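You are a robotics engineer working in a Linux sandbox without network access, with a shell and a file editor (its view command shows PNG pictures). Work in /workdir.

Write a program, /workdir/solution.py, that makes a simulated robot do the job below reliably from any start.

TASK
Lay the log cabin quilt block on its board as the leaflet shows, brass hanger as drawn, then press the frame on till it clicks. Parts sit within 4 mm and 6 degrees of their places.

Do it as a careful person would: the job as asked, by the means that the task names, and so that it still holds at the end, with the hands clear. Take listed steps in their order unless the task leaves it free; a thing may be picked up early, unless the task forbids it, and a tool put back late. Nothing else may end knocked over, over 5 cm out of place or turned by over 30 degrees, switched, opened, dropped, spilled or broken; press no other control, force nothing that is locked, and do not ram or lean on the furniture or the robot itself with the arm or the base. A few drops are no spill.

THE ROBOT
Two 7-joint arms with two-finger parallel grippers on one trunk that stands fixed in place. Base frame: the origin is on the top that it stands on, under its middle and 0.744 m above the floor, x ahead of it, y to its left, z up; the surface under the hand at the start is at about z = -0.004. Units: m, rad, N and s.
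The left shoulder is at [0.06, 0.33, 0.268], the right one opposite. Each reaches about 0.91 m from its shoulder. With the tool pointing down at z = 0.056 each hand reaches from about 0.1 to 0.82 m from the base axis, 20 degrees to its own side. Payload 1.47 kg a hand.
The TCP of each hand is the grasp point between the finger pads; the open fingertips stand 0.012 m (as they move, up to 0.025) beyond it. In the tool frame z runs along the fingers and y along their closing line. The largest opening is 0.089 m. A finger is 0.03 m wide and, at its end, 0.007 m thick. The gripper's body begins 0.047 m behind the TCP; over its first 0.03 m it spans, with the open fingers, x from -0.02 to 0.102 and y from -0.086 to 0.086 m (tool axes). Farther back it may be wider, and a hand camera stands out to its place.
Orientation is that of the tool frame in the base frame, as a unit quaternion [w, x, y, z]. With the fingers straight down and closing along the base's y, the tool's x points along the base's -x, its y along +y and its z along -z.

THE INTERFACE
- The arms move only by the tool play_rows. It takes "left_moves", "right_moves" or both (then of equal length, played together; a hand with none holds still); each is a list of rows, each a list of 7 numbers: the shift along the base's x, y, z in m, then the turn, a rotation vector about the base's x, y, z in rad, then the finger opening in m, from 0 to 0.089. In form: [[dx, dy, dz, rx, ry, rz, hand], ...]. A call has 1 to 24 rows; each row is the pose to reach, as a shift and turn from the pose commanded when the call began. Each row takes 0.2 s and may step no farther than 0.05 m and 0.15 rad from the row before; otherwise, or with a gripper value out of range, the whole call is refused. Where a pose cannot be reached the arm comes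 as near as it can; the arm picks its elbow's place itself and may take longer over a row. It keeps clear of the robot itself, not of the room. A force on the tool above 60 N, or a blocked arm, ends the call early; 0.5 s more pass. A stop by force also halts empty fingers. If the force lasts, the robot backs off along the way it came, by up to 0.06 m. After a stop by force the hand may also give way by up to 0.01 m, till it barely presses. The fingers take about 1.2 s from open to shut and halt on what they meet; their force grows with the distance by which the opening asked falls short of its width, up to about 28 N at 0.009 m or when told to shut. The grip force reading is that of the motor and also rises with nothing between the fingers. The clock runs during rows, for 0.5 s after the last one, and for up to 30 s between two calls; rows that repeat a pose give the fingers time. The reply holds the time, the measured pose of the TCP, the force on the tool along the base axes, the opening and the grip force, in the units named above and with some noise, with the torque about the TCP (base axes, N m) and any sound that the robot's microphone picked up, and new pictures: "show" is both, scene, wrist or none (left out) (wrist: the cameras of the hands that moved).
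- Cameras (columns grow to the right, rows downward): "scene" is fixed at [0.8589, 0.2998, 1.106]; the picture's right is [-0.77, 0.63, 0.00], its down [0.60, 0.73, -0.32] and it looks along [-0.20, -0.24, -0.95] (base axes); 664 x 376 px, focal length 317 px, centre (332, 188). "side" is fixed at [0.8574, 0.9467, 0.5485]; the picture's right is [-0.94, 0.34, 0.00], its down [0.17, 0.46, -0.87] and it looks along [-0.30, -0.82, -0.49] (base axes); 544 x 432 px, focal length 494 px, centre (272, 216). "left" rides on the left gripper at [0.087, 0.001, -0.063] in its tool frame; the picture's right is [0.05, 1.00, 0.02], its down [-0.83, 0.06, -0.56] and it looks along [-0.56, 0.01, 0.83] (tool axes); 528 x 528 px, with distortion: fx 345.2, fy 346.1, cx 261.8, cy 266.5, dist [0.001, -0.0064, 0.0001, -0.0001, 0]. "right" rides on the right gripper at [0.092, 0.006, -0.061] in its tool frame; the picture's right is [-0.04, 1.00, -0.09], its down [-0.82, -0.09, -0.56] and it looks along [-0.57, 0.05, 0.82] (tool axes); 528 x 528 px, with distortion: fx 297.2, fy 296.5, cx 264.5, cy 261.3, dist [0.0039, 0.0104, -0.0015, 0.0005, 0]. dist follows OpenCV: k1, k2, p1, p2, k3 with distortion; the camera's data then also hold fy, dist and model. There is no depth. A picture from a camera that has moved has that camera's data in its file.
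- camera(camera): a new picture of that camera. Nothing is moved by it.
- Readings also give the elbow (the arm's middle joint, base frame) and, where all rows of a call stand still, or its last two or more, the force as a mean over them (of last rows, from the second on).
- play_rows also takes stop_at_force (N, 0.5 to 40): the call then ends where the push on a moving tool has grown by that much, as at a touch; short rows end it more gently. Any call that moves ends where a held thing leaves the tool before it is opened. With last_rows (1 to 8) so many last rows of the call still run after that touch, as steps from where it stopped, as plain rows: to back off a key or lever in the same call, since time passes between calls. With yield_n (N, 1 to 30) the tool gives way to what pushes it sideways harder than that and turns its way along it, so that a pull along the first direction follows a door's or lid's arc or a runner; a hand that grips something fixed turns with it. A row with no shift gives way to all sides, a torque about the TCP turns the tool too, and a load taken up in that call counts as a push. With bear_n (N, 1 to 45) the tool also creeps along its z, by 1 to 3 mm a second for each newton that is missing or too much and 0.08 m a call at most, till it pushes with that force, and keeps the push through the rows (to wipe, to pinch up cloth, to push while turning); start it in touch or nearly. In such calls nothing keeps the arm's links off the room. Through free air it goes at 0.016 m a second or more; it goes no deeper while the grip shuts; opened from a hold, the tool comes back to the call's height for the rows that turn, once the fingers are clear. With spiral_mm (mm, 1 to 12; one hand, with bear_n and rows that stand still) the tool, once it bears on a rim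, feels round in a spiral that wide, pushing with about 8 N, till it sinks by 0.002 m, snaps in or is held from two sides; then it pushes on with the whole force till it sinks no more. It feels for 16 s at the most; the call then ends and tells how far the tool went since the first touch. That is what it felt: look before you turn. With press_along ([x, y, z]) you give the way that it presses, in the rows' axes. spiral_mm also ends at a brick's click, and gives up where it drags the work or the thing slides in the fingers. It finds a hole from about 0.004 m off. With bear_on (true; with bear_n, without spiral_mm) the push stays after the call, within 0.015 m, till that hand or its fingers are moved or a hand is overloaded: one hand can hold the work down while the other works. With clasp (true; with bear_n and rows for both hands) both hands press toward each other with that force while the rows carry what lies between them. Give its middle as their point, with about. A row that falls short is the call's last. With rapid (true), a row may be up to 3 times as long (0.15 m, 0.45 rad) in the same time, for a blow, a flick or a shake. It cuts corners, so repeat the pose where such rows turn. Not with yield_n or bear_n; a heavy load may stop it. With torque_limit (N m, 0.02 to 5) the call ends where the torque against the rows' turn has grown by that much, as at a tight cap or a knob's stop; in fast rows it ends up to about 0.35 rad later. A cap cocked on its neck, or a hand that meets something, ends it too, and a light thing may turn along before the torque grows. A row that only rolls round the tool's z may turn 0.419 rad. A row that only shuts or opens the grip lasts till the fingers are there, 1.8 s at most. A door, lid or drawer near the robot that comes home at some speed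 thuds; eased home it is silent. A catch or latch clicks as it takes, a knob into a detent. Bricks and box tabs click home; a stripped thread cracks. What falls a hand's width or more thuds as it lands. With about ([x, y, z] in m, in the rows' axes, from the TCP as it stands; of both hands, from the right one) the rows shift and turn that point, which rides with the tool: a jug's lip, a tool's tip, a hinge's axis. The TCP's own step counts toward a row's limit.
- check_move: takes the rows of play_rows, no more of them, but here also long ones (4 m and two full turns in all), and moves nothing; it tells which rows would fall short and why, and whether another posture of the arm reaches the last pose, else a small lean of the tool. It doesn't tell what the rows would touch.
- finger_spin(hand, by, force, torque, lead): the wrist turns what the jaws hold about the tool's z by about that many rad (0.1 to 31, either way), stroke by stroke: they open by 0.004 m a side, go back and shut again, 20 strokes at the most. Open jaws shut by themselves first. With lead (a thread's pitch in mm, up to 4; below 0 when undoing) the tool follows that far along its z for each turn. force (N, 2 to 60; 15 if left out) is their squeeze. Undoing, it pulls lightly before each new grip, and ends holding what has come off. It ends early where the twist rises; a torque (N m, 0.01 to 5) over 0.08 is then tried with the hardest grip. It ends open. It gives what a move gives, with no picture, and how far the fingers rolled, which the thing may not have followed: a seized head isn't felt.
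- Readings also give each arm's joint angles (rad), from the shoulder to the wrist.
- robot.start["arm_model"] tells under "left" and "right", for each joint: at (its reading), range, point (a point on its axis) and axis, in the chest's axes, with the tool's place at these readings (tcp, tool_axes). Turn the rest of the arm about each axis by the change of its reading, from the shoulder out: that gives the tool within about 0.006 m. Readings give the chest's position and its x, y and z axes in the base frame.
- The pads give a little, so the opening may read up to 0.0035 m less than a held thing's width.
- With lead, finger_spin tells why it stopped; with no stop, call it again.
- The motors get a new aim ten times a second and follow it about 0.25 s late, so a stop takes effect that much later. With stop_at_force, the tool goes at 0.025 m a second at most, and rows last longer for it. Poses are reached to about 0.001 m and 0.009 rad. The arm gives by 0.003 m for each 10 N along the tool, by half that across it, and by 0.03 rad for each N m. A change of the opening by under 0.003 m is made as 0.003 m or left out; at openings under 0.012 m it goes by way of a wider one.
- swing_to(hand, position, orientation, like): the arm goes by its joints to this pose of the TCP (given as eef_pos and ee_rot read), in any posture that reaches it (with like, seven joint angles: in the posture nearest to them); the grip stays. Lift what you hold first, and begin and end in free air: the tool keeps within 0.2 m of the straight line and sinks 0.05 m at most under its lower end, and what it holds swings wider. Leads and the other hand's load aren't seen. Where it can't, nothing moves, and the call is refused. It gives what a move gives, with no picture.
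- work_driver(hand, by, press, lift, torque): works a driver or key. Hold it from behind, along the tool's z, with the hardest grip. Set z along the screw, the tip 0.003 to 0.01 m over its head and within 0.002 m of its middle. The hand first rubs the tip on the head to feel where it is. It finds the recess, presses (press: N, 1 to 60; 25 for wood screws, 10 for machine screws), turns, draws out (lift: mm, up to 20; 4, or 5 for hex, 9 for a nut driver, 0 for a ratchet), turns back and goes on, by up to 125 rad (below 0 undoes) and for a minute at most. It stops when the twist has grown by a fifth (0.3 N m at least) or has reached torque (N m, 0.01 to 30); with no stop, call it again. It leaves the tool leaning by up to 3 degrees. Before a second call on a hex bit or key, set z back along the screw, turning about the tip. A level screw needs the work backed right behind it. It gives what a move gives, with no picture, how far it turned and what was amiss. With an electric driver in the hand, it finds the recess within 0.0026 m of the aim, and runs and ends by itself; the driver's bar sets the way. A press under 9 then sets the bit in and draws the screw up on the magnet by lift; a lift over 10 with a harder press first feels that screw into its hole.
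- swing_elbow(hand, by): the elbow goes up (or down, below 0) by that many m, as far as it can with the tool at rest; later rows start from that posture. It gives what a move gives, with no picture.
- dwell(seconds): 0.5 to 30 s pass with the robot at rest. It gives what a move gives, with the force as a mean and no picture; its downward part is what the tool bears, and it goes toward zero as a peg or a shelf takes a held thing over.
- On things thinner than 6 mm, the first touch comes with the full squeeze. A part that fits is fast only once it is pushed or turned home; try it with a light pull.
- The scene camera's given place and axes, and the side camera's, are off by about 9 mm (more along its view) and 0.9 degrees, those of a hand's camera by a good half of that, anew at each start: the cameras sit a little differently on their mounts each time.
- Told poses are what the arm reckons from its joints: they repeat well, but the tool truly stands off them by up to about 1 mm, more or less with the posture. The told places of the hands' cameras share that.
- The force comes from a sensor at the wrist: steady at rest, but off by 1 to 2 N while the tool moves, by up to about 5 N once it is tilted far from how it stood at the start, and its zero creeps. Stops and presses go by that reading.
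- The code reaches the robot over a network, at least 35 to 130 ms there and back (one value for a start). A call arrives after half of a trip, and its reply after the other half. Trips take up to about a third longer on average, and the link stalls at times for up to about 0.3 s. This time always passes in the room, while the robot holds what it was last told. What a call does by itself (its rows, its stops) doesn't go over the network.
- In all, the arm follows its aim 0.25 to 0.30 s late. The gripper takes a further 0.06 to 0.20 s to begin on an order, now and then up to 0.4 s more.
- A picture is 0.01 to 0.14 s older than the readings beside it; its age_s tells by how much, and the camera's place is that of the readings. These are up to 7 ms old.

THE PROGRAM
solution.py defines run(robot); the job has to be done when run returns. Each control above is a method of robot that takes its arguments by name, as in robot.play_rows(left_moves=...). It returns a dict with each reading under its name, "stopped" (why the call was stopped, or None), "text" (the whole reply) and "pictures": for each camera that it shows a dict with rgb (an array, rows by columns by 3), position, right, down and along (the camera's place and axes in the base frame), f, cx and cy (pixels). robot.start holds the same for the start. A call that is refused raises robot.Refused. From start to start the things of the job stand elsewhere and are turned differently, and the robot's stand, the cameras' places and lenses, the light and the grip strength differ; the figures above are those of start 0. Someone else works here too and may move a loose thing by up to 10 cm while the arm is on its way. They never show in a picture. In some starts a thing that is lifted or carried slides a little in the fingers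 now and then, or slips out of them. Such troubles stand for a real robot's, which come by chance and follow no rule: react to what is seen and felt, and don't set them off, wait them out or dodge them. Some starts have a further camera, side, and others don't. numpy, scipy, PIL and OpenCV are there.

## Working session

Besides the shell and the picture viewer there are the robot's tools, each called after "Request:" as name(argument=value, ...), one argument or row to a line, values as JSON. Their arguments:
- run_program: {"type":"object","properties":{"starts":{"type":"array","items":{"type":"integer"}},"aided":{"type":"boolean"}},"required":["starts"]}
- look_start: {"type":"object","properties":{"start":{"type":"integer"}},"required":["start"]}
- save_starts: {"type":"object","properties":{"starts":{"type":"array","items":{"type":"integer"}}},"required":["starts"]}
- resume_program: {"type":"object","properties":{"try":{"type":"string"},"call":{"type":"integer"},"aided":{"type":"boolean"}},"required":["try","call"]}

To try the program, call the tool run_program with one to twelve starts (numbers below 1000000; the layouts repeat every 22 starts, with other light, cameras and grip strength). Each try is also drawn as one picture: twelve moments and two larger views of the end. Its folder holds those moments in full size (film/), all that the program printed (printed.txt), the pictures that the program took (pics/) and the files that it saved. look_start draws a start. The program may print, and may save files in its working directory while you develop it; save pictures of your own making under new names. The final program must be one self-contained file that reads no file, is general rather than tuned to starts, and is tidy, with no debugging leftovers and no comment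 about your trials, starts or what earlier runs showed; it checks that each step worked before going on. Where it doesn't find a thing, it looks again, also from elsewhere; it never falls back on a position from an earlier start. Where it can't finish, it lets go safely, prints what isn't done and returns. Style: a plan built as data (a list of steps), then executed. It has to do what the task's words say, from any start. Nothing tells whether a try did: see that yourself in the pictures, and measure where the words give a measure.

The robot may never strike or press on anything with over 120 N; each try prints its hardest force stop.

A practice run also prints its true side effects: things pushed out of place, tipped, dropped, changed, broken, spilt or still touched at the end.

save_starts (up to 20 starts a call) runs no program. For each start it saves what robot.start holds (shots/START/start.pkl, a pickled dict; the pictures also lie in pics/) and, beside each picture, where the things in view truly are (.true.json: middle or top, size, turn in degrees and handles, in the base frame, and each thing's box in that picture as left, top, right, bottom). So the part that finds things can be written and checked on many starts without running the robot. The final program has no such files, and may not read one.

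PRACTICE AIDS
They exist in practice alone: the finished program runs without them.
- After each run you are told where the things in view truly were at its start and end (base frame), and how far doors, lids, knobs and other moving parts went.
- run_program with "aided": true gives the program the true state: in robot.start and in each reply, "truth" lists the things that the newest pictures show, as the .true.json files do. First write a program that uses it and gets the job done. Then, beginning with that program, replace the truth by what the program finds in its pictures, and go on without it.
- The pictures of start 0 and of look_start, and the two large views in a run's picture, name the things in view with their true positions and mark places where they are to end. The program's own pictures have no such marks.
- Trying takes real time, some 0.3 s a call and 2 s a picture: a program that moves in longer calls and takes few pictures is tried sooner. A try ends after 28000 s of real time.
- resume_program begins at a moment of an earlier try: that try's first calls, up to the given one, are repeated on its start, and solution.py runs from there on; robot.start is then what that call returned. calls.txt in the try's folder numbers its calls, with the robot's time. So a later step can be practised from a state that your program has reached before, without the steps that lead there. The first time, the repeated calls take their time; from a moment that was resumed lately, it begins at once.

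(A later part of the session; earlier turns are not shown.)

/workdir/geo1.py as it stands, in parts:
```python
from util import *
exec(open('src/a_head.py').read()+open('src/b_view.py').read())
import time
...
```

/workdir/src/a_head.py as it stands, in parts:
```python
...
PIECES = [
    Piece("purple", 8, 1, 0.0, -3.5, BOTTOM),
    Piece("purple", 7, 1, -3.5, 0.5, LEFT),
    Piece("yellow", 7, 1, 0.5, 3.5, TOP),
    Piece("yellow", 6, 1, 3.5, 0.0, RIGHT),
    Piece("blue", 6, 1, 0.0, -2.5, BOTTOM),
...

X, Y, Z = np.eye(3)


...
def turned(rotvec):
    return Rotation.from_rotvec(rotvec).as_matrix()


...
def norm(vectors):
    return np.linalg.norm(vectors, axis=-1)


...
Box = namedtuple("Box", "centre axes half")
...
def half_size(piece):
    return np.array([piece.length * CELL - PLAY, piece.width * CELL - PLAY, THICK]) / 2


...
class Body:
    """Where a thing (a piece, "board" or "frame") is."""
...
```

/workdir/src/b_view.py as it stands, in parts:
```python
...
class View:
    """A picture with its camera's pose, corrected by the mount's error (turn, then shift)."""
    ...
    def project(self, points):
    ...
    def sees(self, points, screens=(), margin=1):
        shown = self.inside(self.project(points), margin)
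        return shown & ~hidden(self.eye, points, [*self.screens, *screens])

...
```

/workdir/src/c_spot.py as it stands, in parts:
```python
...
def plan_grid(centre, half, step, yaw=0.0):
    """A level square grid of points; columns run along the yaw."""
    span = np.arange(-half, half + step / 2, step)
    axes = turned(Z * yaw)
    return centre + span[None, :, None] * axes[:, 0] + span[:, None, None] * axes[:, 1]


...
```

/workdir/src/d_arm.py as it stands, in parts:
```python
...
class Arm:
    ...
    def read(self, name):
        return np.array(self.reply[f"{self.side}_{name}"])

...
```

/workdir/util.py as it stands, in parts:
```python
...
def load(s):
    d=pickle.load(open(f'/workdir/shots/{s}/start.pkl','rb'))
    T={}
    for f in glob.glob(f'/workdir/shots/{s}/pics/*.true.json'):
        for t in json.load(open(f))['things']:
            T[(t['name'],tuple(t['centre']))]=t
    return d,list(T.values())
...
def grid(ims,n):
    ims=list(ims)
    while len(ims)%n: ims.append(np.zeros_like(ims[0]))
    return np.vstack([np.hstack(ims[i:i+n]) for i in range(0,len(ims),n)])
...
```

View /workdir/v/a.png

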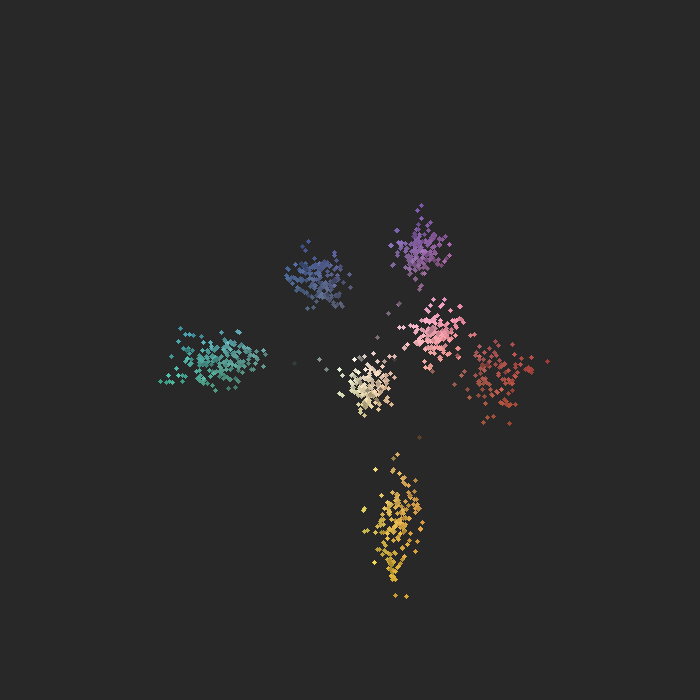

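```bash
cd /workdir; python3 - <<'E'
s=open('src/a_head.py').read()
s=s.replace('''X, Y, Z = np.eye(3)
''','''# Each fabric's mean tint (see tint()) and how far light and cameras spread it.
FABRICS = {
    "purple": ((0.30, 0.44, 4.93), (0.07, 0.09, 0.2)),
    "yellow": ((0.20, -0.78, 5.01), (0.07, 0.15, 0.2)),
    "blue": ((-0.15, 0.31, 4.70), (0.08, 0.07, 0.2)),
    "pink": ((0.37, 0.07, 5.28), (0.08, 0.07, 0.18)),
    "teal": ((-0.58, -0.05, 4.91), (0.13, 0.07, 0.2)),
    "cream": ((0.08, -0.16, 5.33), (0.06, 0.07, 0.15)),
    "red": ((0.64, -0.11, 4.72), (0.10, 0.09, 0.18)),
}

X, Y, Z = np.eye(3)
''')
open('src/a_head.py','w').write(s)
E
cat >> src/c_spot.py <<'E'

def tint(rgb):
    """Redness, blueness and brightness, on a log scale."""
    return np.log(rgb + 15) @ np.array([[1, 0, 1 / 3], [-1, -1, 1 / 3], [0, 1, 1 / 3]], np.float32)


def fabric_misfit(piece, tints):
    mean, spread = FABRICS[piece.colour]
    return norm((tints - mean) / spread)


class Plan:
    """A view redrawn from above, at the height of the pieces' tops."""
    STEP = 0.002

    def __init__(self, view, centre, half):
        self.view = view
        fine = plan_grid(centre, half, self.STEP / 2)
        self.grid = fine[::2, ::2]
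        colours = view.sample(view.project(fine))
        self.sharp, self.soft, self.broad = (tint(cv2.GaussianBlur(colours, (0, 0), blur)[::2, ::2])
                                             for blur in (1.5, 3.0, 4.5))
        self.shown = view.sees(self.grid)
        self.relief = cv2.blur(norm(self.sharp - cv2.blur(self.sharp, (15, 15))), (11, 11))

    def sample(self, layer, points):
        return self.view.sample((points - self.grid[0, 0, :2]) / self.STEP, layer)

    def spot_piece(self, piece, scale, count=3):
        """The likeliest places of a piece, best first, as (score, body)."""
        likely = self.shown & (fabric_misfit(piece, self.broad) < 4.5) & (self.relief > 0.035)
        tops = self.grid[likely][np.argsort(-self.relief[likely])[:12000]]
        tops = tops[::len(tops) // 4000 + 1]
        if not len(tops):
            return []
        long, wide, high = half_size(piece) * scale
        cells = np.linspace(0.007 - long, long - 0.007, piece.length + 1)
        rows = np.linspace(0.007 - wide, wide - 0.007, piece.width + 1)
        sides = [[(x, s * wide, 0, s) for x in cells] for s in (1, -1)]
        sides += [[(s * long, y, s, 0) for y in rows] for s in (1, -1)]
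        rim = np.concatenate(sides)
        splits = np.cumsum([len(side) for side in sides])[:-1]
        sight = self.view.eye - tops
        flank = sight[:, :2] * 2 * high / (sight[:, 2:] + 2 * high)
        yaws = np.arange(0, np.pi / piece.width, np.pi / (12 + 4 * piece.length))
        scores = []
        for yaw in yaws:
            spin = turned(Z * yaw)[:2, :2]
            border, out = tops[:, None, :2] + rim[:, :2] @ spin.T, rim[:, 2:] @ spin.T
            inner = self.sample(self.soft, border - 0.007 * out)
            outer = self.sample(self.sharp, border + 0.005 * out + flank[:, None] * (flank @ out.T > 0)[..., None])
            mean = inner.mean(1, keepdims=True)
            stands_out = norm((outer - mean) * [1, 1, 0.6])
            strays = norm((inner - mean) * [1, 1, 0.6])
            edge = (stands_out - strays) / (stands_out + strays + 0.12)
            by_side = np.array([part.mean(1) for part in np.split(edge, splits, 1)])
            scores.append(by_side.mean(0) + 0.5 * by_side.min(0) - 0.02 * fabric_misfit(piece, mean[:, 0]) ** 2)
        best_yaw, best = yaws[np.argmax(scores, 0)], np.max(scores, 0)
        found = []
        while len(found) < count and best.max() > 0.1:
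            k = best.argmax()
            found.append((float(best[k]), Body(piece, tops[k] - Z * high, turned(Z * best_yaw[k]), scale)))
            best[norm(tops - tops[k]) < 0.03] = 0
        return found

E
cat > t_pc.py <<'E'
from util import *
import time,sys
exec(''.join(open('src/'+f).read() for f in('a_head.py','b_view.py','c_spot.py')))
D=pickle.load(open('data.pkl','rb')); kinds=sys.argv[1:]
good={};bad={};n=0;t0=time.time()
for d in D:
    if d['c'] not in kinds or not d['out']: continue
    v=View(d['p'],screens=[Box(*b) for b in d['fb']]); P=np.array([o[1] for o in d['out']]); c=(P.min(0)+P.max(0))/2; c[2]=d['z']+.019
    plan=Plan(v,c,.6 if d['c']=='scene' else .3); n+=1
    for i,pos,yaw,col in d['out']:
        f=plan.spot_piece(PIECES[i],d['sc']); ok=[norm((b.position-pos)[:2])<.016 for s,b in f]; cn=PIECES[i].colour
        good.setdefault(cn,[]).append(max([s for (s,b),k in zip(f,ok) if k],default=0)); bad.setdefault(cn,[]).append(max([s for (s,b),k in zip(f,ok) if not k],default=0))
        if not ok or not ok[0]: print(d['s'],d['c'],PIECES[i][:2],pos[:2].round(2),'mis %.1f'%fabric_misfit(PIECES[i],tint(col)),[(round(s,2),*b.position[:2].round(2).tolist()) for s,b in f])
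for k in good: print(k,len(good[k]),np.percentile(good[k],[0,5,20,50]).round(2),np.percentile(bad[k],[50,80,95,100]).round(2))
print((time.time()-t0)/n)
E
python3 t_pc.py scene > o1.txt & python3 t_pc.py left right survey piece; wait; cat o1.txt
```

```text
0 right ('pink', 4) [ 0.46 -0.38] mis 0.9 [(1.02, 0.7, -0.39), (1.01, 0.46, -0.38), (0.39, 0.66, -0.21)]
2 right ('yellow', 6) [ 0.47 -0.24] mis 1.3 [(0.85, 0.59, -0.16), (0.7, 0.46, -0.24), (0.55, 0.69, -0.39)]
3 left ('teal', 3) [0.64 0.45] mis 0.5 [(0.23, 0.62, 0.43)]
3 left ('blue', 5) [ 0.72 -0.17] mis 1.0 [(0.46, 0.52, 0.37), (0.44, 0.71, -0.16), (0.37, 0.61, -0.12)]
3 left ('red', 2) [ 0.66 -0.19] mis 1.0 [(0.28, 0.82, 0.17), (0.22, 0.84, -0.03), (0.21, 0.88, -0.04)]
3 right ('yellow', 6) [ 0.54 -0.19] mis 1.6 [(0.85, 0.61, -0.1), (0.54, 0.72, -0.01), (0.49, 0.54, -0.19)]
4 right ('purple', 8) [ 0.56 -0.27] mis 1.6 [(0.63, 0.55, -0.33), (0.62, 0.56, -0.28), (0.31, 0.56, -0.24)]
4 right ('yellow', 7) [ 0.6  -0.27] mis 1.1 [(0.97, 0.71, -0.03), (0.7, 0.6, -0.3), (0.69, 0.69, 0.19)]
5 left ('yellow', 7) [0.62 0.3 ] mis 0.9 [(1.06, 0.71, 0.27), (0.7, 0.62, 0.3), (0.57, 0.69, 0.11)]
6 right ('pink', 4) [ 0.62 -0.17] mis 1.0 [(1.05, 0.64, -0.32), (1.04, 0.63, -0.17), (0.31, 0.62, -0.34)]
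7 left ('yellow', 7) [0.58 0.32] mis 1.4 [(0.68, 0.72, -0.1), (0.64, 0.7, 0.17), (0.45, 0.7, 0.13)]
7 left ('cream', 3) [ 0.51 -0.19] mis 1.2 [(0.59, 0.76, -0.16), (0.56, 0.51, -0.2), (0.51, 0.33, -0.09)]
7 right ('yellow', 6) [ 0.51 -0.34] mis 1.4 [(0.71, 0.73, -0.46), (0.57, 0.51, -0.34), (0.49, 0.71, -0.13)]
8 left ('cream', 3) [0.7  0.41] mis 0.8 [(0.84, 0.71, -0.06), (0.79, 0.59, 0.39), (0.75, 0.55, -0.13)]
8 left ('purple', 7) [ 0.61 -0.09] mis 0.9 [(1.01, 0.54, -0.1), (0.98, 0.61, -0.09), (0.26, 0.63, -0.05)]
8 left ('teal', 3) [0.5 0. ] mis 0.9 [(1.16, 0.65, -0.08), (1.0, 0.5, 0.0), (0.28, 0.64, -0.11)]
8 right ('yellow', 6) [ 0.48 -0.25] mis 1.7 [(0.71, 0.7, -0.02), (0.67, 0.69, -0.28), (0.42, 0.47, -0.24)]
8 right ('teal', 3) [0.5  0.01] mis 0.8 [(1.08, 0.65, -0.06), (1.08, 0.5, 0.01), (0.43, 0.63, -0.08)]
9 left ('yellow', 7) [0.62 0.4 ] mis 2.6 [(0.77, 0.8, -0.03), (0.46, 0.65, 0.14), (0.44, 0.62, 0.41)]
9 left ('purple', 7) [ 0.57 -0.12] mis 1.3 [(0.63, 0.52, -0.16), (0.57, 0.57, -0.13), (0.5, 0.57, -0.16)]
9 right ('yellow', 6) [ 0.48 -0.21] mis 1.1 [(0.68, 0.8, -0.16), (0.6, 0.79, -0.28), (0.55, 0.48, -0.21)]
9 right ('pink', 4) [ 0.42 -0.26] mis 0.9 [(0.96, 0.63, -0.24), (0.94, 0.42, -0.26), (0.67, 0.55, -0.19)]
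10 left ('yellow', 7) [0.59 0.37] mis 0.9 [(0.7, 0.71, -0.04), (0.65, 0.7, 0.23), (0.37, 0.73, -0.25)]
10 left ('cream', 3) [0.64 0.36] mis 0.8 [(0.6, 0.63, -0.18), (0.58, 0.3, -0.01), (0.53, 0.48, -0.17)]
10 left ('red', 2) [ 0.61 -0.3 ] mis 0.8 [(0.12, 0.36, 0.33), (0.11, 0.66, -0.16)]
10 right ('purple', 7) [ 0.6  -0.18] mis 1.9 [(0.97, 0.54, -0.24), (0.87, 0.59, -0.18), (0.36, 0.59, -0.22)]
11 right ('purple', 7) [ 0.61 -0.25] mis 1.2 [(0.98, 0.55, -0.25), (0.88, 0.61, -0.25), (0.37, 0.6, -0.3)]
11 right ('yellow', 6) [ 0.47 -0.31] mis 1.5 [(0.79, 0.71, -0.41), (0.77, 0.73, -0.12), (0.56, 0.71, -0.31)]
12 left ('cream', 3) [0.69 0.44] mis 1.3 [(0.69, 0.74, 0.41), (0.6, 0.66, -0.09), (0.59, 0.65, -0.03)]
12 left ('purple', 8) [ 0.59 -0.15] mis 1.1 [(0.77, 0.6, -0.19), (0.73, 0.6, -0.15), (0.36, 0.59, -0.1)]
12 left ('yellow', 7) [ 0.63 -0.09] mis 0.7 [(0.84, 0.75, -0.08), (0.7, 0.63, -0.09), (0.46, 0.88, -0.09)]
12 left ('yellow', 6) [ 0.56 -0.21] mis 1.0 [(0.8, 0.75, -0.09), (0.79, 0.63, -0.08), (0.47, 0.65, 0.2)]
12 left ('red', 2) [ 0.68 -0.22] mis 0.7 [(0.2, 0.82, 0.1), (0.15, 0.84, -0.14)]
12 right ('yellow', 6) [ 0.55 -0.21] mis 0.9 [(0.84, 0.63, -0.1), (0.72, 0.74, -0.1), (0.69, 0.83, -0.21)]
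13 left ('yellow', 7) [0.63 0.33] mis 4.5 [(0.71, 0.71, -0.0), (0.67, 0.64, 0.37), (0.6, 0.64, 0.02)]
13 right ('purple', 7) [ 0.61 -0.22] mis 0.6 [(0.98, 0.57, -0.25), (0.89, 0.61, -0.22), (0.38, 0.57, -0.22)]
13 right ('yellow', 6) [ 0.51 -0.3 ] mis 1.0 [(0.68, 0.73, -0.39), (0.59, 0.51, -0.3), (0.59, 0.72, -0.11)]
13 right ('pink', 4) [ 0.66 -0.16] mis 0.7 [(1.01, 0.68, -0.3), (1.01, 0.66, -0.17), (0.46, 0.59, -0.29)]
14 right ('pink', 4) [ 0.44 -0.3 ] mis 1.8 [(0.97, 0.63, -0.31), (0.86, 0.44, -0.3), (0.58, 0.55, -0.25)]
14 right ('teal', 3) [ 0.5  -0.15] mis 1.4 [(1.07, 0.62, -0.15), (1.02, 0.49, -0.15), (0.44, 0.28, -0.09)]
15 left ('purple', 7) [ 0.57 -0.16] mis 1.0 [(1.02, 0.52, -0.19), (0.84, 0.57, -0.16), (0.29, 0.51, -0.15)]
15 right ('purple', 7) [ 0.59 -0.16] mis 0.5 [(0.95, 0.53, -0.18), (0.92, 0.59, -0.16), (0.35, 0.54, -0.21)]
15 right ('pink', 4) [ 0.45 -0.27] mis 0.5 [(1.01, 0.65, -0.24), (0.98, 0.46, -0.27), (0.31, 0.55, -0.11)]
16 right ('pink', 4) [ 0.43 -0.1 ] mis 1.0 [(1.03, 0.63, -0.15), (0.98, 0.43, -0.1), (0.46, 0.55, -0.02)]
17 left ('purple', 7) [0.66 0.33] mis 6.4 [(0.95, 0.65, 0.32)]
17 right ('yellow', 6) [ 0.51 -0.32] mis 0.3 [(0.86, 0.62, -0.22), (0.58, 0.51, -0.32), (0.45, 0.44, 0.01)]
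18 right ('yellow', 7) [ 0.56 -0.05] mis 0.8 [(0.83, 0.69, -0.19), (0.76, 0.57, -0.05), (0.67, 0.68, 0.05)]
21 left ('cream', 3) [0.63 0.48] mis 3.5 [(0.61, 0.29, -0.0), (0.6, 0.72, -0.11), (0.53, 0.29, -0.04)]
21 left ('purple', 7) [ 0.62 -0.03] mis 0.5 [(1.0, 0.59, -0.07), (0.74, 0.62, -0.04), (0.33, 0.59, -0.03)]
21 left ('pink', 4) [ 0.5  -0.19] mis 0.4 [(0.83, 0.69, -0.11), (0.39, 0.59, -0.14), (0.32, 0.63, -0.06)]
21 left ('teal', 3) [ 0.5  -0.02] mis 1.1 [(1.1, 0.66, -0.03), (1.0, 0.5, -0.02), (0.36, 0.65, -0.05)]
21 right ('pink', 4) [ 0.51 -0.19] mis 0.9 [(1.0, 0.7, -0.12), (0.96, 0.51, -0.19), (0.36, 0.69, -0.15)]
22 left ('yellow', 7) [ 0.63 -0.26] mis 0.9 [(0.58, 0.63, -0.28), (0.31, 0.65, -0.15), (0.28, 0.7, 0.29)]
22 left ('teal', 4) [ 0.68 -0.26] mis 2.0 [(0.73, 0.69, -0.29), (0.64, 0.69, -0.26), (0.5, 0.52, -0.21)]
23 left ('purple', 7) [ 0.59 -0.2 ] mis 1.3 [(1.01, 0.55, -0.23), (0.94, 0.6, -0.21), (0.34, 0.54, -0.2)]
23 right ('purple', 7) [ 0.6 -0.2] mis 0.4 [(0.89, 0.56, -0.23), (0.87, 0.6, -0.21), (0.3, 0.55, -0.19)]
24 left ('yellow', 7) [ 0.6  -0.15] mis 0.6 [(0.88, 0.72, -0.1), (0.84, 0.6, -0.15), (0.57, 0.82, -0.09)]
24 left ('yellow', 6) [ 0.48 -0.24] mis 0.4 [(0.86, 0.72, -0.11), (0.82, 0.59, -0.14), (0.71, 0.47, -0.23)]
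24 right ('yellow', 6) [ 0.46 -0.24] mis 0.4 [(0.82, 0.59, -0.16), (0.77, 0.71, 0.03), (0.72, 0.46, -0.24)]
25 left ('purple', 7) [0.56 0.45] mis 6.3 [(0.67, 0.6, -0.14), (0.39, 0.6, -0.17), (0.14, 0.58, -0.09)]
25 left ('teal', 3) [0.62 0.44] mis 4.1 [(0.49, 0.65, -0.01), (0.48, 0.54, 0.37), (0.44, 0.69, -0.16)]
25 left ('red', 2) [ 0.68 -0.21] mis 1.5 [(0.11, 0.82, 0.15)]
25 right ('yellow', 7) [ 0.62 -0.09] mis 0.8 [(1.0, 0.74, -0.12), (0.86, 0.62, -0.09), (0.62, 0.76, -0.29)]
25 right ('yellow', 6) [ 0.55 -0.2 ] mis 0.4 [(1.01, 0.74, -0.12), (0.87, 0.63, -0.1), (0.62, 0.76, -0.29)]
26 right ('yellow', 7) [ 0.63 -0.27] mis 1.1 [(0.83, 0.77, -0.37), (0.79, 0.63, -0.27), (0.73, 0.8, -0.37)]
27 left ('yellow', 7) [0.63 0.3 ] mis 0.8 [(0.86, 0.69, -0.03), (0.81, 0.71, 0.22), (0.73, 0.63, 0.3)]
27 left ('cream', 2) [0.62 0.41] mis 0.8 [(0.75, 0.65, 0.28), (0.55, 0.72, 0.27), (0.53, 0.5, 0.11)]
27 left ('teal', 4) [ 0.6  -0.25] mis 0.4 [(0.36, 0.69, 0.26), (0.36, 0.65, 0.26), (0.35, 0.67, 0.29)]
27 right ('purple', 7) [ 0.55 -0.24] mis 0.2 [(0.97, 0.51, -0.35), (0.89, 0.55, -0.25), (0.29, 0.53, -0.27)]
27 right ('pink', 4) [ 0.39 -0.35] mis 0.4 [(1.02, 0.61, -0.35), (0.99, 0.39, -0.35), (0.35, 0.61, -0.32)]
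28 left ('yellow', 7) [ 0.58 -0.18] mis 1.7 [(0.83, 0.72, -0.05), (0.75, 0.58, -0.18), (0.56, 0.72, -0.02)]
28 right ('yellow', 7) [ 0.58 -0.18] mis 1.2 [(0.85, 0.72, -0.09), (0.83, 0.69, -0.37), (0.73, 0.58, -0.18)]
28 right ('pink', 4) [ 0.62 -0.18] mis 1.3 [(1.04, 0.63, -0.33), (0.97, 0.62, -0.18), (0.52, 0.64, -0.15)]
29 left ('blue', 6) [0.62 0.51] mis 0.7 []
29 left ('cream', 2) [0.58 0.44] mis 0.9 [(0.67, 0.35, 0.21), (0.67, 0.58, 0.45), (0.58, 0.27, -0.12)]
29 left ('pink', 5) [ 0.45 -0.21] mis 1.1 [(0.19, 0.62, 0.4), (0.18, 0.3, -0.11), (0.17, 0.59, 0.22)]
29 left ('cream', 3) [ 0.5 -0.2] mis 0.8 [(0.61, 0.61, 0.31), (0.6, 0.3, -0.09), (0.59, 0.62, 0.39)]
29 right ('purple', 7) [ 0.6  -0.26] mis 1.9 [(0.82, 0.56, -0.31), (0.8, 0.61, -0.25), (0.49, 0.56, -0.34)]
29 right ('yellow', 6) [ 0.51 -0.33] mis 0.2 [(0.67, 0.7, -0.43), (0.64, 0.72, -0.21), (0.56, 0.51, -0.33)]
30 left ('yellow', 7) [0.65 0.48] mis 0.8 [(0.63, 0.74, -0.07), (0.48, 0.65, 0.24), (0.41, 0.7, -0.04)]
30 left ('pink', 4) [ 0.45 -0.16] mis 0.6 [(0.89, 0.46, -0.02), (0.48, 0.45, 0.01), (0.36, 0.6, -0.12)]
30 left ('teal', 3) [0.5 0. ] mis 1.5 [(1.11, 0.66, -0.06), (0.96, 0.5, 0.0), (0.48, 0.64, 0.4)]
30 left ('red', 2) [ 0.58 -0.19] mis 0.7 [(0.11, 0.46, -0.15)]
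30 right ('yellow', 6) [ 0.49 -0.25] mis 1.4 [(0.59, 0.69, -0.1), (0.53, 0.63, 0.02), (0.46, 0.68, -0.17)]
31 left ('cream', 3) [ 0.5  -0.08] mis 1.2 [(0.95, 0.75, 0.0), (0.94, 0.5, -0.08), (0.78, 0.65, -0.15)]
32 left ('purple', 7) [ 0.6  -0.17] mis 0.9 [(1.01, 0.55, -0.23), (0.96, 0.6, -0.17), (0.6, 0.54, -0.28)]
32 right ('purple', 7) [ 0.59 -0.18] mis 0.9 [(0.98, 0.54, -0.24), (0.95, 0.59, -0.17), (0.34, 0.55, -0.21)]
32 right ('pink', 4) [ 0.66 -0.15] mis 0.5 [(1.02, 0.66, -0.28), (0.92, 0.66, -0.15), (0.5, 0.47, -0.18)]
33 left ('yellow', 7) [0.67 0.33] mis 3.9 [(0.75, 0.74, 0.25), (0.7, 0.74, -0.04), (0.59, 0.66, 0.33)]
33 right ('purple', 7) [ 0.6  -0.25] mis 0.6 [(0.94, 0.54, -0.25), (0.94, 0.6, -0.24), (0.37, 0.54, -0.28)]
33 right ('yellow', 6) [ 0.47 -0.31] mis 1.1 [(0.7, 0.73, -0.05), (0.62, 0.47, -0.31), (0.53, 0.73, -0.13)]
34 right ('yellow', 6) [ 0.56 -0.2 ] mis 1.8 [(0.84, 0.63, -0.09), (0.76, 0.78, -0.21), (0.59, 0.62, -0.05)]
35 left ('purple', 7) [ 0.61 -0.22] mis 0.7 [(1.02, 0.57, -0.26), (0.97, 0.61, -0.22), (0.56, 0.56, -0.23)]
35 right ('purple', 7) [ 0.61 -0.22] mis 0.6 [(1.02, 0.57, -0.24), (0.89, 0.61, -0.22), (0.35, 0.57, -0.27)]
35 right ('yellow', 6) [ 0.52 -0.3 ] mis 0.7 [(0.82, 0.73, -0.11), (0.78, 0.73, -0.44), (0.61, 0.51, -0.3)]
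36 left ('yellow', 7) [0.58 0.39] mis 0.5 [(0.67, 0.78, -0.07), (0.57, 0.58, 0.39), (0.54, 0.7, -0.08)]
36 left ('yellow', 6) [0.62 0.46] mis 0.4 [(0.87, 0.58, 0.38), (0.65, 0.78, -0.08), (0.52, 0.58, 0.44)]
36 left ('purple', 7) [ 0.59 -0.17] mis 0.7 [(0.2, 0.58, -0.16), (0.13, 0.54, -0.16)]
36 left ('teal', 3) [ 0.49 -0.15] mis 0.6 [(0.81, 0.62, -0.15), (0.67, 0.49, -0.15), (0.27, 0.49, -0.11)]
36 right ('pink', 4) [ 0.44 -0.3 ] mis 1.5 [(1.0, 0.64, -0.31), (0.97, 0.45, -0.3), (0.46, 0.65, -0.24)]
36 right ('teal', 3) [ 0.49 -0.16] mis 0.7 [(1.06, 0.62, -0.16), (1.05, 0.49, -0.16), (0.34, 0.63, -0.19)]
37 right ('purple', 7) [ 0.58 -0.18] mis 1.0 [(0.91, 0.52, -0.2), (0.86, 0.58, -0.17), (0.25, 0.52, -0.17)]
38 right ('yellow', 7) [ 0.61 -0.04] mis 0.6 [(0.81, 0.74, 0.08), (0.8, 0.75, -0.21), (0.74, 0.61, -0.04)]
38 right ('pink', 4) [ 0.44 -0.09] mis 1.2 [(1.04, 0.63, -0.14), (0.78, 0.44, -0.09), (0.44, 0.56, -0.01)]
38 right ('teal', 3) [0.52 0.03] mis 0.9 [(1.09, 0.67, -0.01), (1.08, 0.52, 0.03), (0.62, 0.66, -0.04)]
39 right ('yellow', 6) [ 0.5  -0.31] mis 2.1 [(0.87, 0.61, -0.22), (0.63, 0.5, -0.31), (0.45, 0.7, -0.18)]
40 left ('yellow', 6) [0.6  0.56] mis 2.2 [(0.56, 0.59, 0.57), (0.53, 0.66, 0.1), (0.5, 0.61, 0.5)]
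40 left ('cream', 2) [0.56 0.61] mis 3.1 [(0.85, 0.56, 0.5), (0.74, 0.58, 0.03), (0.71, 0.64, 0.03)]
40 left ('pink', 4) [ 0.62 -0.03] mis 0.6 [(0.46, 0.53, 0.53), (0.41, 0.53, 0.47), (0.25, 0.54, 0.5)]
41 right ('pink', 5) [ 0.17 -0.48] mis 2.7 [(0.74, 0.16, -0.49), (0.69, 0.26, -0.52), (0.61, 0.26, -0.56)]
41 right ('pink', 4) [ 0.15 -0.6 ] mis 2.9 [(0.71, 0.16, -0.48), (0.68, 0.26, -0.51), (0.59, 0.15, -0.6)]
7 piece ('yellow', 6) [ 0.5  -0.32] mis 1.6 [(0.62, 0.73, -0.43), (0.54, 0.51, -0.32), (0.4, 0.73, -0.38)]
5 survey ('yellow', 6) [0.69 0.38] mis 1.6 [(0.8, 0.64, 0.32), (0.6, 0.69, 0.39), (0.54, 0.76, 0.48)]
5 survey ('yellow', 6) [0.69 0.38] mis 1.3 [(0.91, 0.63, 0.29), (0.69, 0.69, 0.37), (0.65, 0.39, 0.43)]
5 piece ('yellow', 7) [0.62 0.3 ] mis 1.6 [(0.92, 0.72, 0.3), (0.69, 0.63, 0.3), (0.62, 0.6, 0.46)]
5 piece ('yellow', 6) [0.68 0.38] mis 1.4 [(0.96, 0.62, 0.29), (0.95, 0.72, 0.32), (0.77, 0.68, 0.37)]
5 piece ('yellow', 6) [0.7  0.39] mis 1.6 [(0.88, 0.63, 0.31), (0.51, 0.64, 0.13), (0.5, 0.69, 0.39)]
5 piece ('yellow', 6) [0.69 0.38] mis 1.7 [(0.61, 0.54, 0.47), (0.58, 0.74, 0.39), (0.56, 0.73, 0.35)]
5 survey ('purple', 7) [ 0.56 -0.24] mis 1.5 [(0.91, 0.51, -0.34), (0.91, 0.56, -0.24), (0.2, 0.51, -0.31)]
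5 piece ('blue', 6) [ 0.46 -0.36] mis 1.3 [(0.8, 0.39, -0.25), (0.72, 0.46, -0.36), (0.47, 0.44, -0.43)]
5 piece ('blue', 6) [ 0.46 -0.36] mis 1.4 [(0.78, 0.39, -0.25), (0.74, 0.46, -0.37), (0.41, 0.49, -0.32)]
5 piece ('blue', 5) [ 0.39 -0.24] mis 1.6 [(0.83, 0.46, -0.36), (0.8, 0.39, -0.24), (0.46, 0.23, -0.41)]
30 survey ('yellow', 6) [ 0.49 -0.25] mis 1.4 [(0.51, 0.49, -0.22), (0.45, 0.42, -0.0), (0.44, 0.4, -0.19)]
30 survey ('yellow', 6) [ 0.48 -0.25] mis 1.3 [(0.67, 0.49, -0.22), (0.5, 0.41, -0.2), (0.5, 0.46, -0.22)]
30 piece ('yellow', 6) [ 0.48 -0.25] mis 0.9 [(0.77, 0.44, -0.21), (0.65, 0.39, -0.11), (0.62, 0.54, -0.22)]
30 piece ('yellow', 6) [ 0.48 -0.25] mis 1.5 [(0.61, 0.39, -0.19), (0.53, 0.41, -0.21), (0.48, 0.26, -0.14)]
30 piece ('yellow', 6) [ 0.48 -0.25] mis 1.5 [(0.55, 0.38, -0.08), (0.55, 0.38, -0.14), (0.54, 0.38, -0.2)]
30 piece ('yellow', 6) [ 0.49 -0.25] mis 1.2 [(1.14, 0.39, -0.11), (0.82, 0.38, -0.23), (0.71, 0.43, -0.27)]
cream 77 [0.   0.   0.84 0.91] [0.64 0.75 0.85 0.95]
purple 116 [0.   0.61 0.87 0.95] [0.51 0.89 1.   1.02]
yellow 90 [0.   0.   0.   0.67] [0.67 0.85 0.97 1.14]
blue 102 [0.   0.65 0.73 0.78] [0.48 0.7  0.75 0.83]
pink 114 [0.   0.55 0.95 1.  ] [0.53 0.91 1.03 1.06]
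teal 111 [0.   0.7  0.92 0.98] [0.39 0.82 1.08 1.16]
red 65 [0.   0.   0.89 0.94] [0.24 0.35 0.51 0.7 ]
0.9975537171884745
0 scene ('purple', 7) [0.57 0.29] mis 1.3 [(0.86, 0.57, -0.32), (0.85, 0.58, 0.29), (0.21, 0.57, -0.29)]
0 scene ('yellow', 6) [0.62 0.37] mis 0.9 [(0.71, 0.64, -0.25), (0.53, 0.62, 0.37), (0.51, 0.22, 0.39)]
1 scene ('yellow', 6) [0.72 0.45] mis 1.2 [(0.73, 0.31, 0.49), (0.68, 0.67, 0.35), (0.62, 0.72, 0.44)]
1 scene ('cream', 3) [ 0.51 -0.15] mis 1.2 [(0.66, 0.32, -0.41), (0.63, 0.29, -0.42), (0.62, 0.13, 0.34)]
2 scene ('yellow', 6) [ 0.46 -0.23] mis 1.8 [(0.7, 0.59, -0.15), (0.54, 0.27, 0.53), (0.51, 0.47, -0.23)]
2 scene ('cream', 3) [ 0.48 -0.1 ] mis 1.4 [(0.66, 0.25, -0.23), (0.65, 0.48, -0.1), (0.64, 0.33, -0.22)]
3 scene ('yellow', 6) [ 0.56 -0.21] mis 0.7 [(0.81, 0.64, -0.11), (0.56, 0.56, -0.21), (0.48, 0.24, 0.53)]
4 scene ('purple', 7) [0.58 0.31] mis 0.8 [(0.9, 0.57, -0.29), (0.9, 0.58, 0.31), (0.25, 0.57, -0.24)]
4 scene ('yellow', 6) [0.64 0.4 ] mis 0.7 [(0.79, 0.62, -0.27), (0.75, 0.63, 0.4), (0.59, 0.25, 0.43)]
4 scene ('cream', 2) [0.6  0.53] mis 1.1 [(0.81, 0.34, -0.35), (0.79, 0.26, -0.33), (0.74, 0.53, -0.23)]
5 scene ('yellow', 6) [0.7  0.36] mis 1.1 [(0.76, 0.64, 0.27), (0.64, 0.7, 0.35), (0.46, 0.29, 0.39)]
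5 scene ('teal', 3) [0.68 0.23] mis 0.6 [(0.86, 0.61, -0.27), (0.85, 0.69, 0.22), (0.68, 0.24, -0.22)]
6 scene ('yellow', 6) [0.7  0.41] mis 0.9 [(0.73, 0.58, -0.18), (0.56, 0.71, 0.41), (0.53, 0.3, 0.5)]
7 scene ('cream', 2) [0.6  0.43] mis 1.1 [(0.75, 0.37, -0.3), (0.74, 0.52, -0.18), (0.65, 0.23, -0.07)]
7 scene ('yellow', 6) [ 0.53 -0.33] mis 0.9 [(0.8, 0.59, 0.31), (0.59, 0.25, 0.4), (0.57, 0.53, -0.33)]
7 scene ('blue', 5) [ 0.69 -0.37] mis 0.7 [(0.8, 0.63, 0.5), (0.69, 0.69, -0.37), (0.26, 0.56, -0.36)]
8 scene ('cream', 3) [0.68 0.38] mis 1.7 [(0.87, 0.29, -0.27), (0.87, 0.68, 0.39), (0.8, 0.08, 0.3)]
8 scene ('cream', 2) [0.53 0.68] mis 1.9 [(0.78, 0.28, -0.29), (0.73, 0.08, 0.31), (0.72, 0.23, -0.38)]
8 scene ('yellow', 6) [ 0.46 -0.3 ] mis 2.1 [(0.81, 0.61, 0.43), (0.54, 0.25, 0.56), (0.54, 0.47, -0.3)]
8 scene ('blue', 5) [ 0.6  -0.21] mis 1.4 [(0.79, 0.67, 0.55), (0.75, 0.61, -0.21), (0.22, 0.67, 0.52)]
9 scene ('teal', 3) [0.68 0.31] mis 0.9 [(0.89, 0.6, -0.16), (0.89, 0.68, 0.31), (0.41, 0.25, -0.02)]
9 scene ('cream', 2) [0.59 0.61] mis 0.7 [(0.74, 0.09, 0.31), (0.74, 0.06, 0.28), (0.71, 0.28, -0.03)]
9 scene ('yellow', 6) [ 0.46 -0.23] mis 1.0 [(0.87, 0.62, 0.37), (0.63, 0.46, -0.24), (0.45, 0.28, 0.53)]
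9 scene ('cream', 3) [ 0.47 -0.1 ] mis 0.9 [(0.73, 0.05, 0.29), (0.62, 0.09, 0.31), (0.6, 0.1, 0.34)]
10 scene ('yellow', 6) [0.61 0.48] mis 0.5 [(0.81, 0.59, 0.36), (0.72, 0.23, 0.48), (0.63, 0.61, 0.48)]
10 scene ('cream', 2) [0.52 0.61] mis 1.0 [(0.89, 0.25, -0.05), (0.84, 0.17, -0.11), (0.81, 0.26, -0.21)]
11 scene ('purple', 7) [ 0.59 -0.26] mis 0.4 [(0.89, 0.52, -0.28), (0.86, 0.59, -0.26), (0.34, 0.58, -0.29)]
11 scene ('yellow', 6) [ 0.46 -0.32] mis 0.9 [(0.8, 0.63, 0.31), (0.68, 0.46, -0.32), (0.41, 0.31, 0.56)]
11 scene ('cream', 3) [ 0.49 -0.2 ] mis 1.1 [(0.61, 0.11, -0.51), (0.54, 0.08, -0.48), (0.53, 0.32, -0.33)]
12 scene ('yellow', 6) [ 0.56 -0.21] mis 1.4 [(0.88, 0.64, -0.08), (0.62, 0.56, -0.2), (0.47, 0.29, 0.53)]
13 scene ('purple', 7) [ 0.6  -0.22] mis 0.9 [(0.89, 0.56, -0.25), (0.86, 0.6, -0.22), (0.29, 0.61, -0.26)]
13 scene ('yellow', 6) [ 0.51 -0.29] mis 1.4 [(0.73, 0.65, 0.34), (0.62, 0.5, -0.29), (0.62, 0.27, 0.45)]
13 scene ('blue', 5) [ 0.46 -0.18] mis 1.5 [(0.74, 0.67, 0.54), (0.7, 0.46, -0.18), (0.21, 0.48, -0.33)]
13 scene ('pink', 4) [ 0.65 -0.16] mis 1.3 [(0.68, 0.68, -0.3), (0.43, 0.58, -0.25), (0.4, 0.12, 0.34)]
15 scene ('yellow', 6) [0.63 0.48] mis 1.5 [(0.66, 0.58, 0.4), (0.62, 0.19, 0.46), (0.48, 0.63, 0.48)]
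15 scene ('cream', 3) [0.64 0.35] mis 1.0 [(0.79, 0.21, -0.42), (0.71, 0.12, 0.33), (0.67, 0.65, 0.35)]
15 scene ('cream', 2) [0.53 0.58] mis 1.1 [(0.75, 0.21, -0.43), (0.73, 0.34, -0.26), (0.7, 0.27, -0.29)]
15 scene ('pink', 5) [ 0.65 -0.27] mis 0.3 [(0.37, 0.21, -0.4), (0.24, 0.65, -0.35), (0.24, 0.46, -0.37)]
15 scene ('pink', 4) [ 0.45 -0.3 ] mis 0.4 [(0.42, 0.22, -0.14), (0.38, 0.34, -0.24), (0.36, 0.12, 0.33)]
17 scene ('yellow', 6) [ 0.48 -0.29] mis 0.9 [(0.7, 0.59, -0.19), (0.66, 0.48, -0.29), (0.52, 0.26, 0.5)]
17 scene ('blue', 5) [ 0.63 -0.32] mis 1.1 [(0.72, 0.68, 0.48), (0.69, 0.64, -0.32), (0.41, 0.68, 0.45)]
18 scene ('yellow', 6) [0.6  0.57] mis 0.8 [(0.83, 0.58, -0.05), (0.71, 0.6, 0.56), (0.61, 0.19, 0.6)]
18 scene ('blue', 5) [ 0.66 -0.13] mis 0.6 [(0.69, 0.49, -0.11), (0.67, 0.66, -0.13), (0.35, 0.49, -0.15)]
19 scene ('purple', 7) [0.29 0.06] mis 3.0 [(0.82, 0.24, -0.57), (0.35, 0.29, 0.06), (0.13, 0.24, -0.54)]
19 scene ('yellow', 6) [0.32 0.14] mis 0.7 [(0.77, 0.28, -0.51), (0.74, 0.32, 0.13), (0.47, -0.34, -0.53)]
20 scene ('yellow', 6) [0.68 0.4 ] mis 1.9 [(0.76, 0.61, 0.28), (0.68, 0.68, 0.4), (0.58, 0.26, 0.44)]
20 scene ('cream', 2) [0.63 0.52] mis 2.0 [(0.76, 0.69, 0.25), (0.73, 0.24, -0.05), (0.69, 0.21, -0.28)]
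21 scene ('yellow', 7) [0.56 0.5 ] mis 2.2 [(0.66, 0.19, 0.61), (0.51, 0.56, 0.51), (0.45, 0.13, 0.75)]
21 scene ('blue', 5) [ 0.45 -0.05] mis 1.2 [(0.69, 0.59, 0.63), (0.6, 0.44, -0.04), (0.51, 0.1, 0.35)]
22 scene ('yellow', 6) [0.63 0.37] mis 0.8 [(0.74, 0.63, -0.25), (0.58, 0.63, 0.36), (0.51, 0.24, 0.39)]
23 scene ('yellow', 6) [0.7  0.43] mis 1.5 [(0.8, 0.66, 0.34), (0.64, 0.3, 0.46), (0.61, 0.7, 0.42)]
23 scene ('blue', 5) [ 0.45 -0.18] mis 0.6 [(0.72, 0.5, -0.32), (0.65, 0.45, -0.18), (0.44, 0.5, -0.29)]
24 scene ('cream', 2) [0.66 0.53] mis 1.0 [(0.83, 0.28, -0.18), (0.77, 0.28, -0.02), (0.74, 0.66, 0.53)]
24 scene ('yellow', 6) [ 0.49 -0.23] mis 0.9 [(0.75, 0.61, -0.13), (0.71, 0.48, -0.23), (0.54, 0.3, 0.55)]
24 scene ('cream', 3) [ 0.5 -0.1] mis 1.0 [(0.8, 0.12, 0.37), (0.8, 0.28, -0.01), (0.74, 0.34, -0.35)]
25 scene ('teal', 3) [0.63 0.45] mis 0.6 [(0.92, 0.52, -0.24), (0.88, 0.63, 0.44), (0.36, 0.55, -0.25)]
25 scene ('yellow', 6) [ 0.55 -0.2 ] mis 0.4 [(0.71, 0.22, 0.55), (0.71, 0.62, -0.08), (0.62, 0.55, -0.19)]
26 scene ('cream', 2) [0.6  0.53] mis 1.1 [(0.84, 0.34, -0.31), (0.76, 0.35, -0.4), (0.72, 0.12, 0.34)]
26 scene ('cream', 3) [ 0.54 -0.23] mis 0.7 [(0.76, 0.13, 0.33), (0.71, 0.33, -0.31), (0.69, 0.35, -0.39)]
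27 scene ('yellow', 6) [0.69 0.41] mis 0.5 [(0.89, 0.63, 0.31), (0.7, 0.69, 0.4), (0.52, 0.28, 0.44)]
27 scene ('teal', 3) [0.68 0.27] mis 1.2 [(0.88, 0.59, -0.24), (0.84, 0.68, 0.27), (0.16, 0.2, -0.29)]
27 scene ('cream', 3) [ 0.45 -0.21] mis 0.8 [(0.77, 0.28, -0.5), (0.77, 0.45, -0.21), (0.67, -0.02, -0.45)]
28 scene ('yellow', 6) [0.72 0.43] mis 1.4 [(0.7, 0.59, -0.16), (0.58, 0.72, 0.43), (0.45, 0.78, 0.32)]
29 scene ('cream', 2) [0.56 0.43] mis 1.1 [(1.04, 0.33, -0.42), (0.99, 0.33, -0.3), (0.82, 0.48, -0.2)]
29 scene ('purple', 7) [ 0.58 -0.25] mis 0.8 [(0.96, 0.54, -0.32), (0.92, 0.59, -0.25), (0.24, 0.58, -0.28)]
29 scene ('yellow', 6) [ 0.49 -0.32] mis 1.0 [(0.8, 0.56, 0.33), (0.6, 0.49, -0.32), (0.53, 0.21, 0.4)]
29 scene ('blue', 5) [ 0.65 -0.36] mis 0.8 [(0.87, 0.62, 0.5), (0.74, 0.65, -0.37), (0.25, 0.65, -0.33)]
29 scene ('cream', 3) [ 0.48 -0.19] mis 1.1 [(0.98, 0.33, -0.29), (0.87, 0.48, -0.19), (0.87, 0.33, -0.41)]
30 scene ('yellow', 6) [ 0.49 -0.25] mis 1.0 [(0.71, 0.63, 0.46), (0.49, 0.27, 0.61), (0.43, 0.5, -0.24)]
31 scene ('yellow', 6) [ 0.48 -0.2 ] mis 1.0 [(0.82, 0.63, 0.41), (0.64, 0.49, -0.21), (0.4, 0.31, 0.56)]
31 scene ('cream', 3) [ 0.5  -0.07] mis 1.3 [(0.87, 0.34, -0.33), (0.64, 0.26, 0.03), (0.6, 0.31, -0.04)]
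32 scene ('yellow', 6) [0.62 0.5 ] mis 0.3 [(0.76, 0.6, 0.38), (0.69, 0.62, 0.49), (0.52, 0.25, 0.5)]
33 scene ('yellow', 6) [ 0.46 -0.32] mis 1.3 [(0.86, 0.64, 0.32), (0.58, 0.46, -0.32), (0.33, 0.28, 0.47)]
34 scene ('cream', 3) [0.69 0.41] mis 0.7 [(0.7, 0.38, -0.38), (0.64, 0.13, 0.3), (0.63, 0.2, -0.34)]
34 scene ('cream', 2) [0.61 0.64] mis 0.5 [(0.85, 0.36, -0.39), (0.77, 0.29, -0.22), (0.73, 0.12, 0.35)]
34 scene ('yellow', 6) [ 0.57 -0.22] mis 0.4 [(0.78, 0.64, -0.09), (0.59, 0.57, -0.22), (0.54, 0.25, 0.52)]
34 scene ('teal', 3) [ 0.55 -0.1 ] mis 1.4 [(0.84, 0.5, -0.24), (0.83, 0.55, -0.11), (0.38, 0.49, -0.29)]
35 scene ('cream', 2) [0.62 0.47] mis 0.6 [(0.85, 0.35, -0.27), (0.83, 0.51, -0.19), (0.73, 0.16, -0.05)]
35 scene ('yellow', 6) [ 0.51 -0.28] mis 1.0 [(0.77, 0.64, 0.32), (0.55, 0.51, -0.28), (0.49, 0.26, 0.44)]
35 scene ('blue', 5) [ 0.46 -0.17] mis 0.7 [(0.88, 0.65, 0.55), (0.77, 0.46, -0.17), (0.33, 0.58, -0.2)]
35 scene ('cream', 3) [ 0.51 -0.18] mis 0.9 [(0.66, 0.11, 0.34), (0.65, 0.26, -0.12), (0.6, 0.34, -0.43)]
36 scene ('yellow', 6) [0.63 0.47] mis 1.3 [(0.79, 0.59, 0.41), (0.67, 0.63, 0.47), (0.49, 0.28, 0.53)]
36 scene ('cream', 2) [0.51 0.63] mis 1.2 [(0.8, -0.0, -0.31), (0.79, 0.51, 0.63), (0.72, 0.3, -0.29)]
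36 scene ('purple', 7) [ 0.6  -0.15] mis 0.8 [(0.89, 0.56, -0.2), (0.87, 0.6, -0.15), (0.38, 0.57, -0.15)]
37 scene ('yellow', 6) [0.63 0.49] mis 0.6 [(0.75, 0.58, 0.41), (0.61, 0.63, 0.49), (0.54, 0.2, 0.47)]
37 scene ('pink', 5) [ 0.65 -0.26] mis 1.1 [(0.34, 0.35, -0.3), (0.32, 0.37, -0.39), (0.28, 0.29, -0.05)]
37 scene ('pink', 4) [ 0.45 -0.29] mis 1.0 [(0.39, 0.56, 0.34), (0.39, 0.31, -0.4), (0.37, 0.26, -0.36)]
38 scene ('yellow', 6) [0.69 0.66] mis 1.1 [(0.75, 0.61, -0.04), (0.73, 0.69, 0.66), (0.59, 0.25, 0.66)]
38 scene ('red', 2) [ 0.58 -0.14] mis 2.9 [(0.26, 0.45, -0.18), (0.24, 0.58, -0.13)]
39 scene ('cream', 2) [0.58 0.57] mis 0.8 [(0.86, 0.28, -0.3), (0.86, 0.58, 0.57), (0.85, 0.52, -0.17)]
39 scene ('yellow', 6) [ 0.5  -0.29] mis 1.1 [(0.68, 0.61, -0.18), (0.66, 0.5, -0.29), (0.52, 0.27, 0.48)]
39 scene ('cream', 3) [ 0.52 -0.16] mis 0.8 [(0.73, 0.1, 0.37), (0.72, 0.52, -0.17), (0.7, 0.11, 0.32)]
40 scene ('yellow', 6) [0.59 0.51] mis 1.4 [(0.82, 0.56, -0.1), (0.54, 0.59, 0.5), (0.48, 0.17, 0.28)]
40 scene ('cream', 2) [0.55 0.56] mis 0.9 [(0.89, 0.12, 0.31), (0.87, 0.46, -0.04), (0.83, 0.33, -0.19)]
40 scene ('blue', 5) [ 0.64 -0.17] mis 1.3 [(0.67, 0.48, -0.15), (0.61, 0.64, -0.17), (0.3, 0.47, -0.19)]
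41 scene ('yellow', 6) [0.35 0.14] mis 1.1 [(0.74, 0.3, -0.51), (0.68, 0.34, 0.14), (0.39, -0.04, 0.14)]
41 scene ('blue', 5) [ 0.36 -0.65] mis 0.9 [(0.78, 0.22, -0.61), (0.78, 0.35, -0.65), (0.28, 0.22, -0.57)]
purple 84 [0.35 0.83 0.86 0.91] [0.63 0.83 0.89 0.96]
yellow 84 [0.43 0.53 0.61 0.7 ] [0.66 0.78 0.83 0.89]
cream 84 [0.   0.   0.   0.86] [0.75 0.83 0.89 1.04]
blue 84 [0.5  0.62 0.67 0.74] [0.52 0.69 0.78 0.88]
pink 84 [0.   0.09 0.87 0.96] [0.5  0.78 0.84 0.85]
teal 84 [0.78 0.83 0.87 0.92] [0.67 0.89 0.93 1.01]
red 42 [0.24 0.76 0.85 0.89] [0.19 0.26 0.31 0.41]
2.7384959175473167
```

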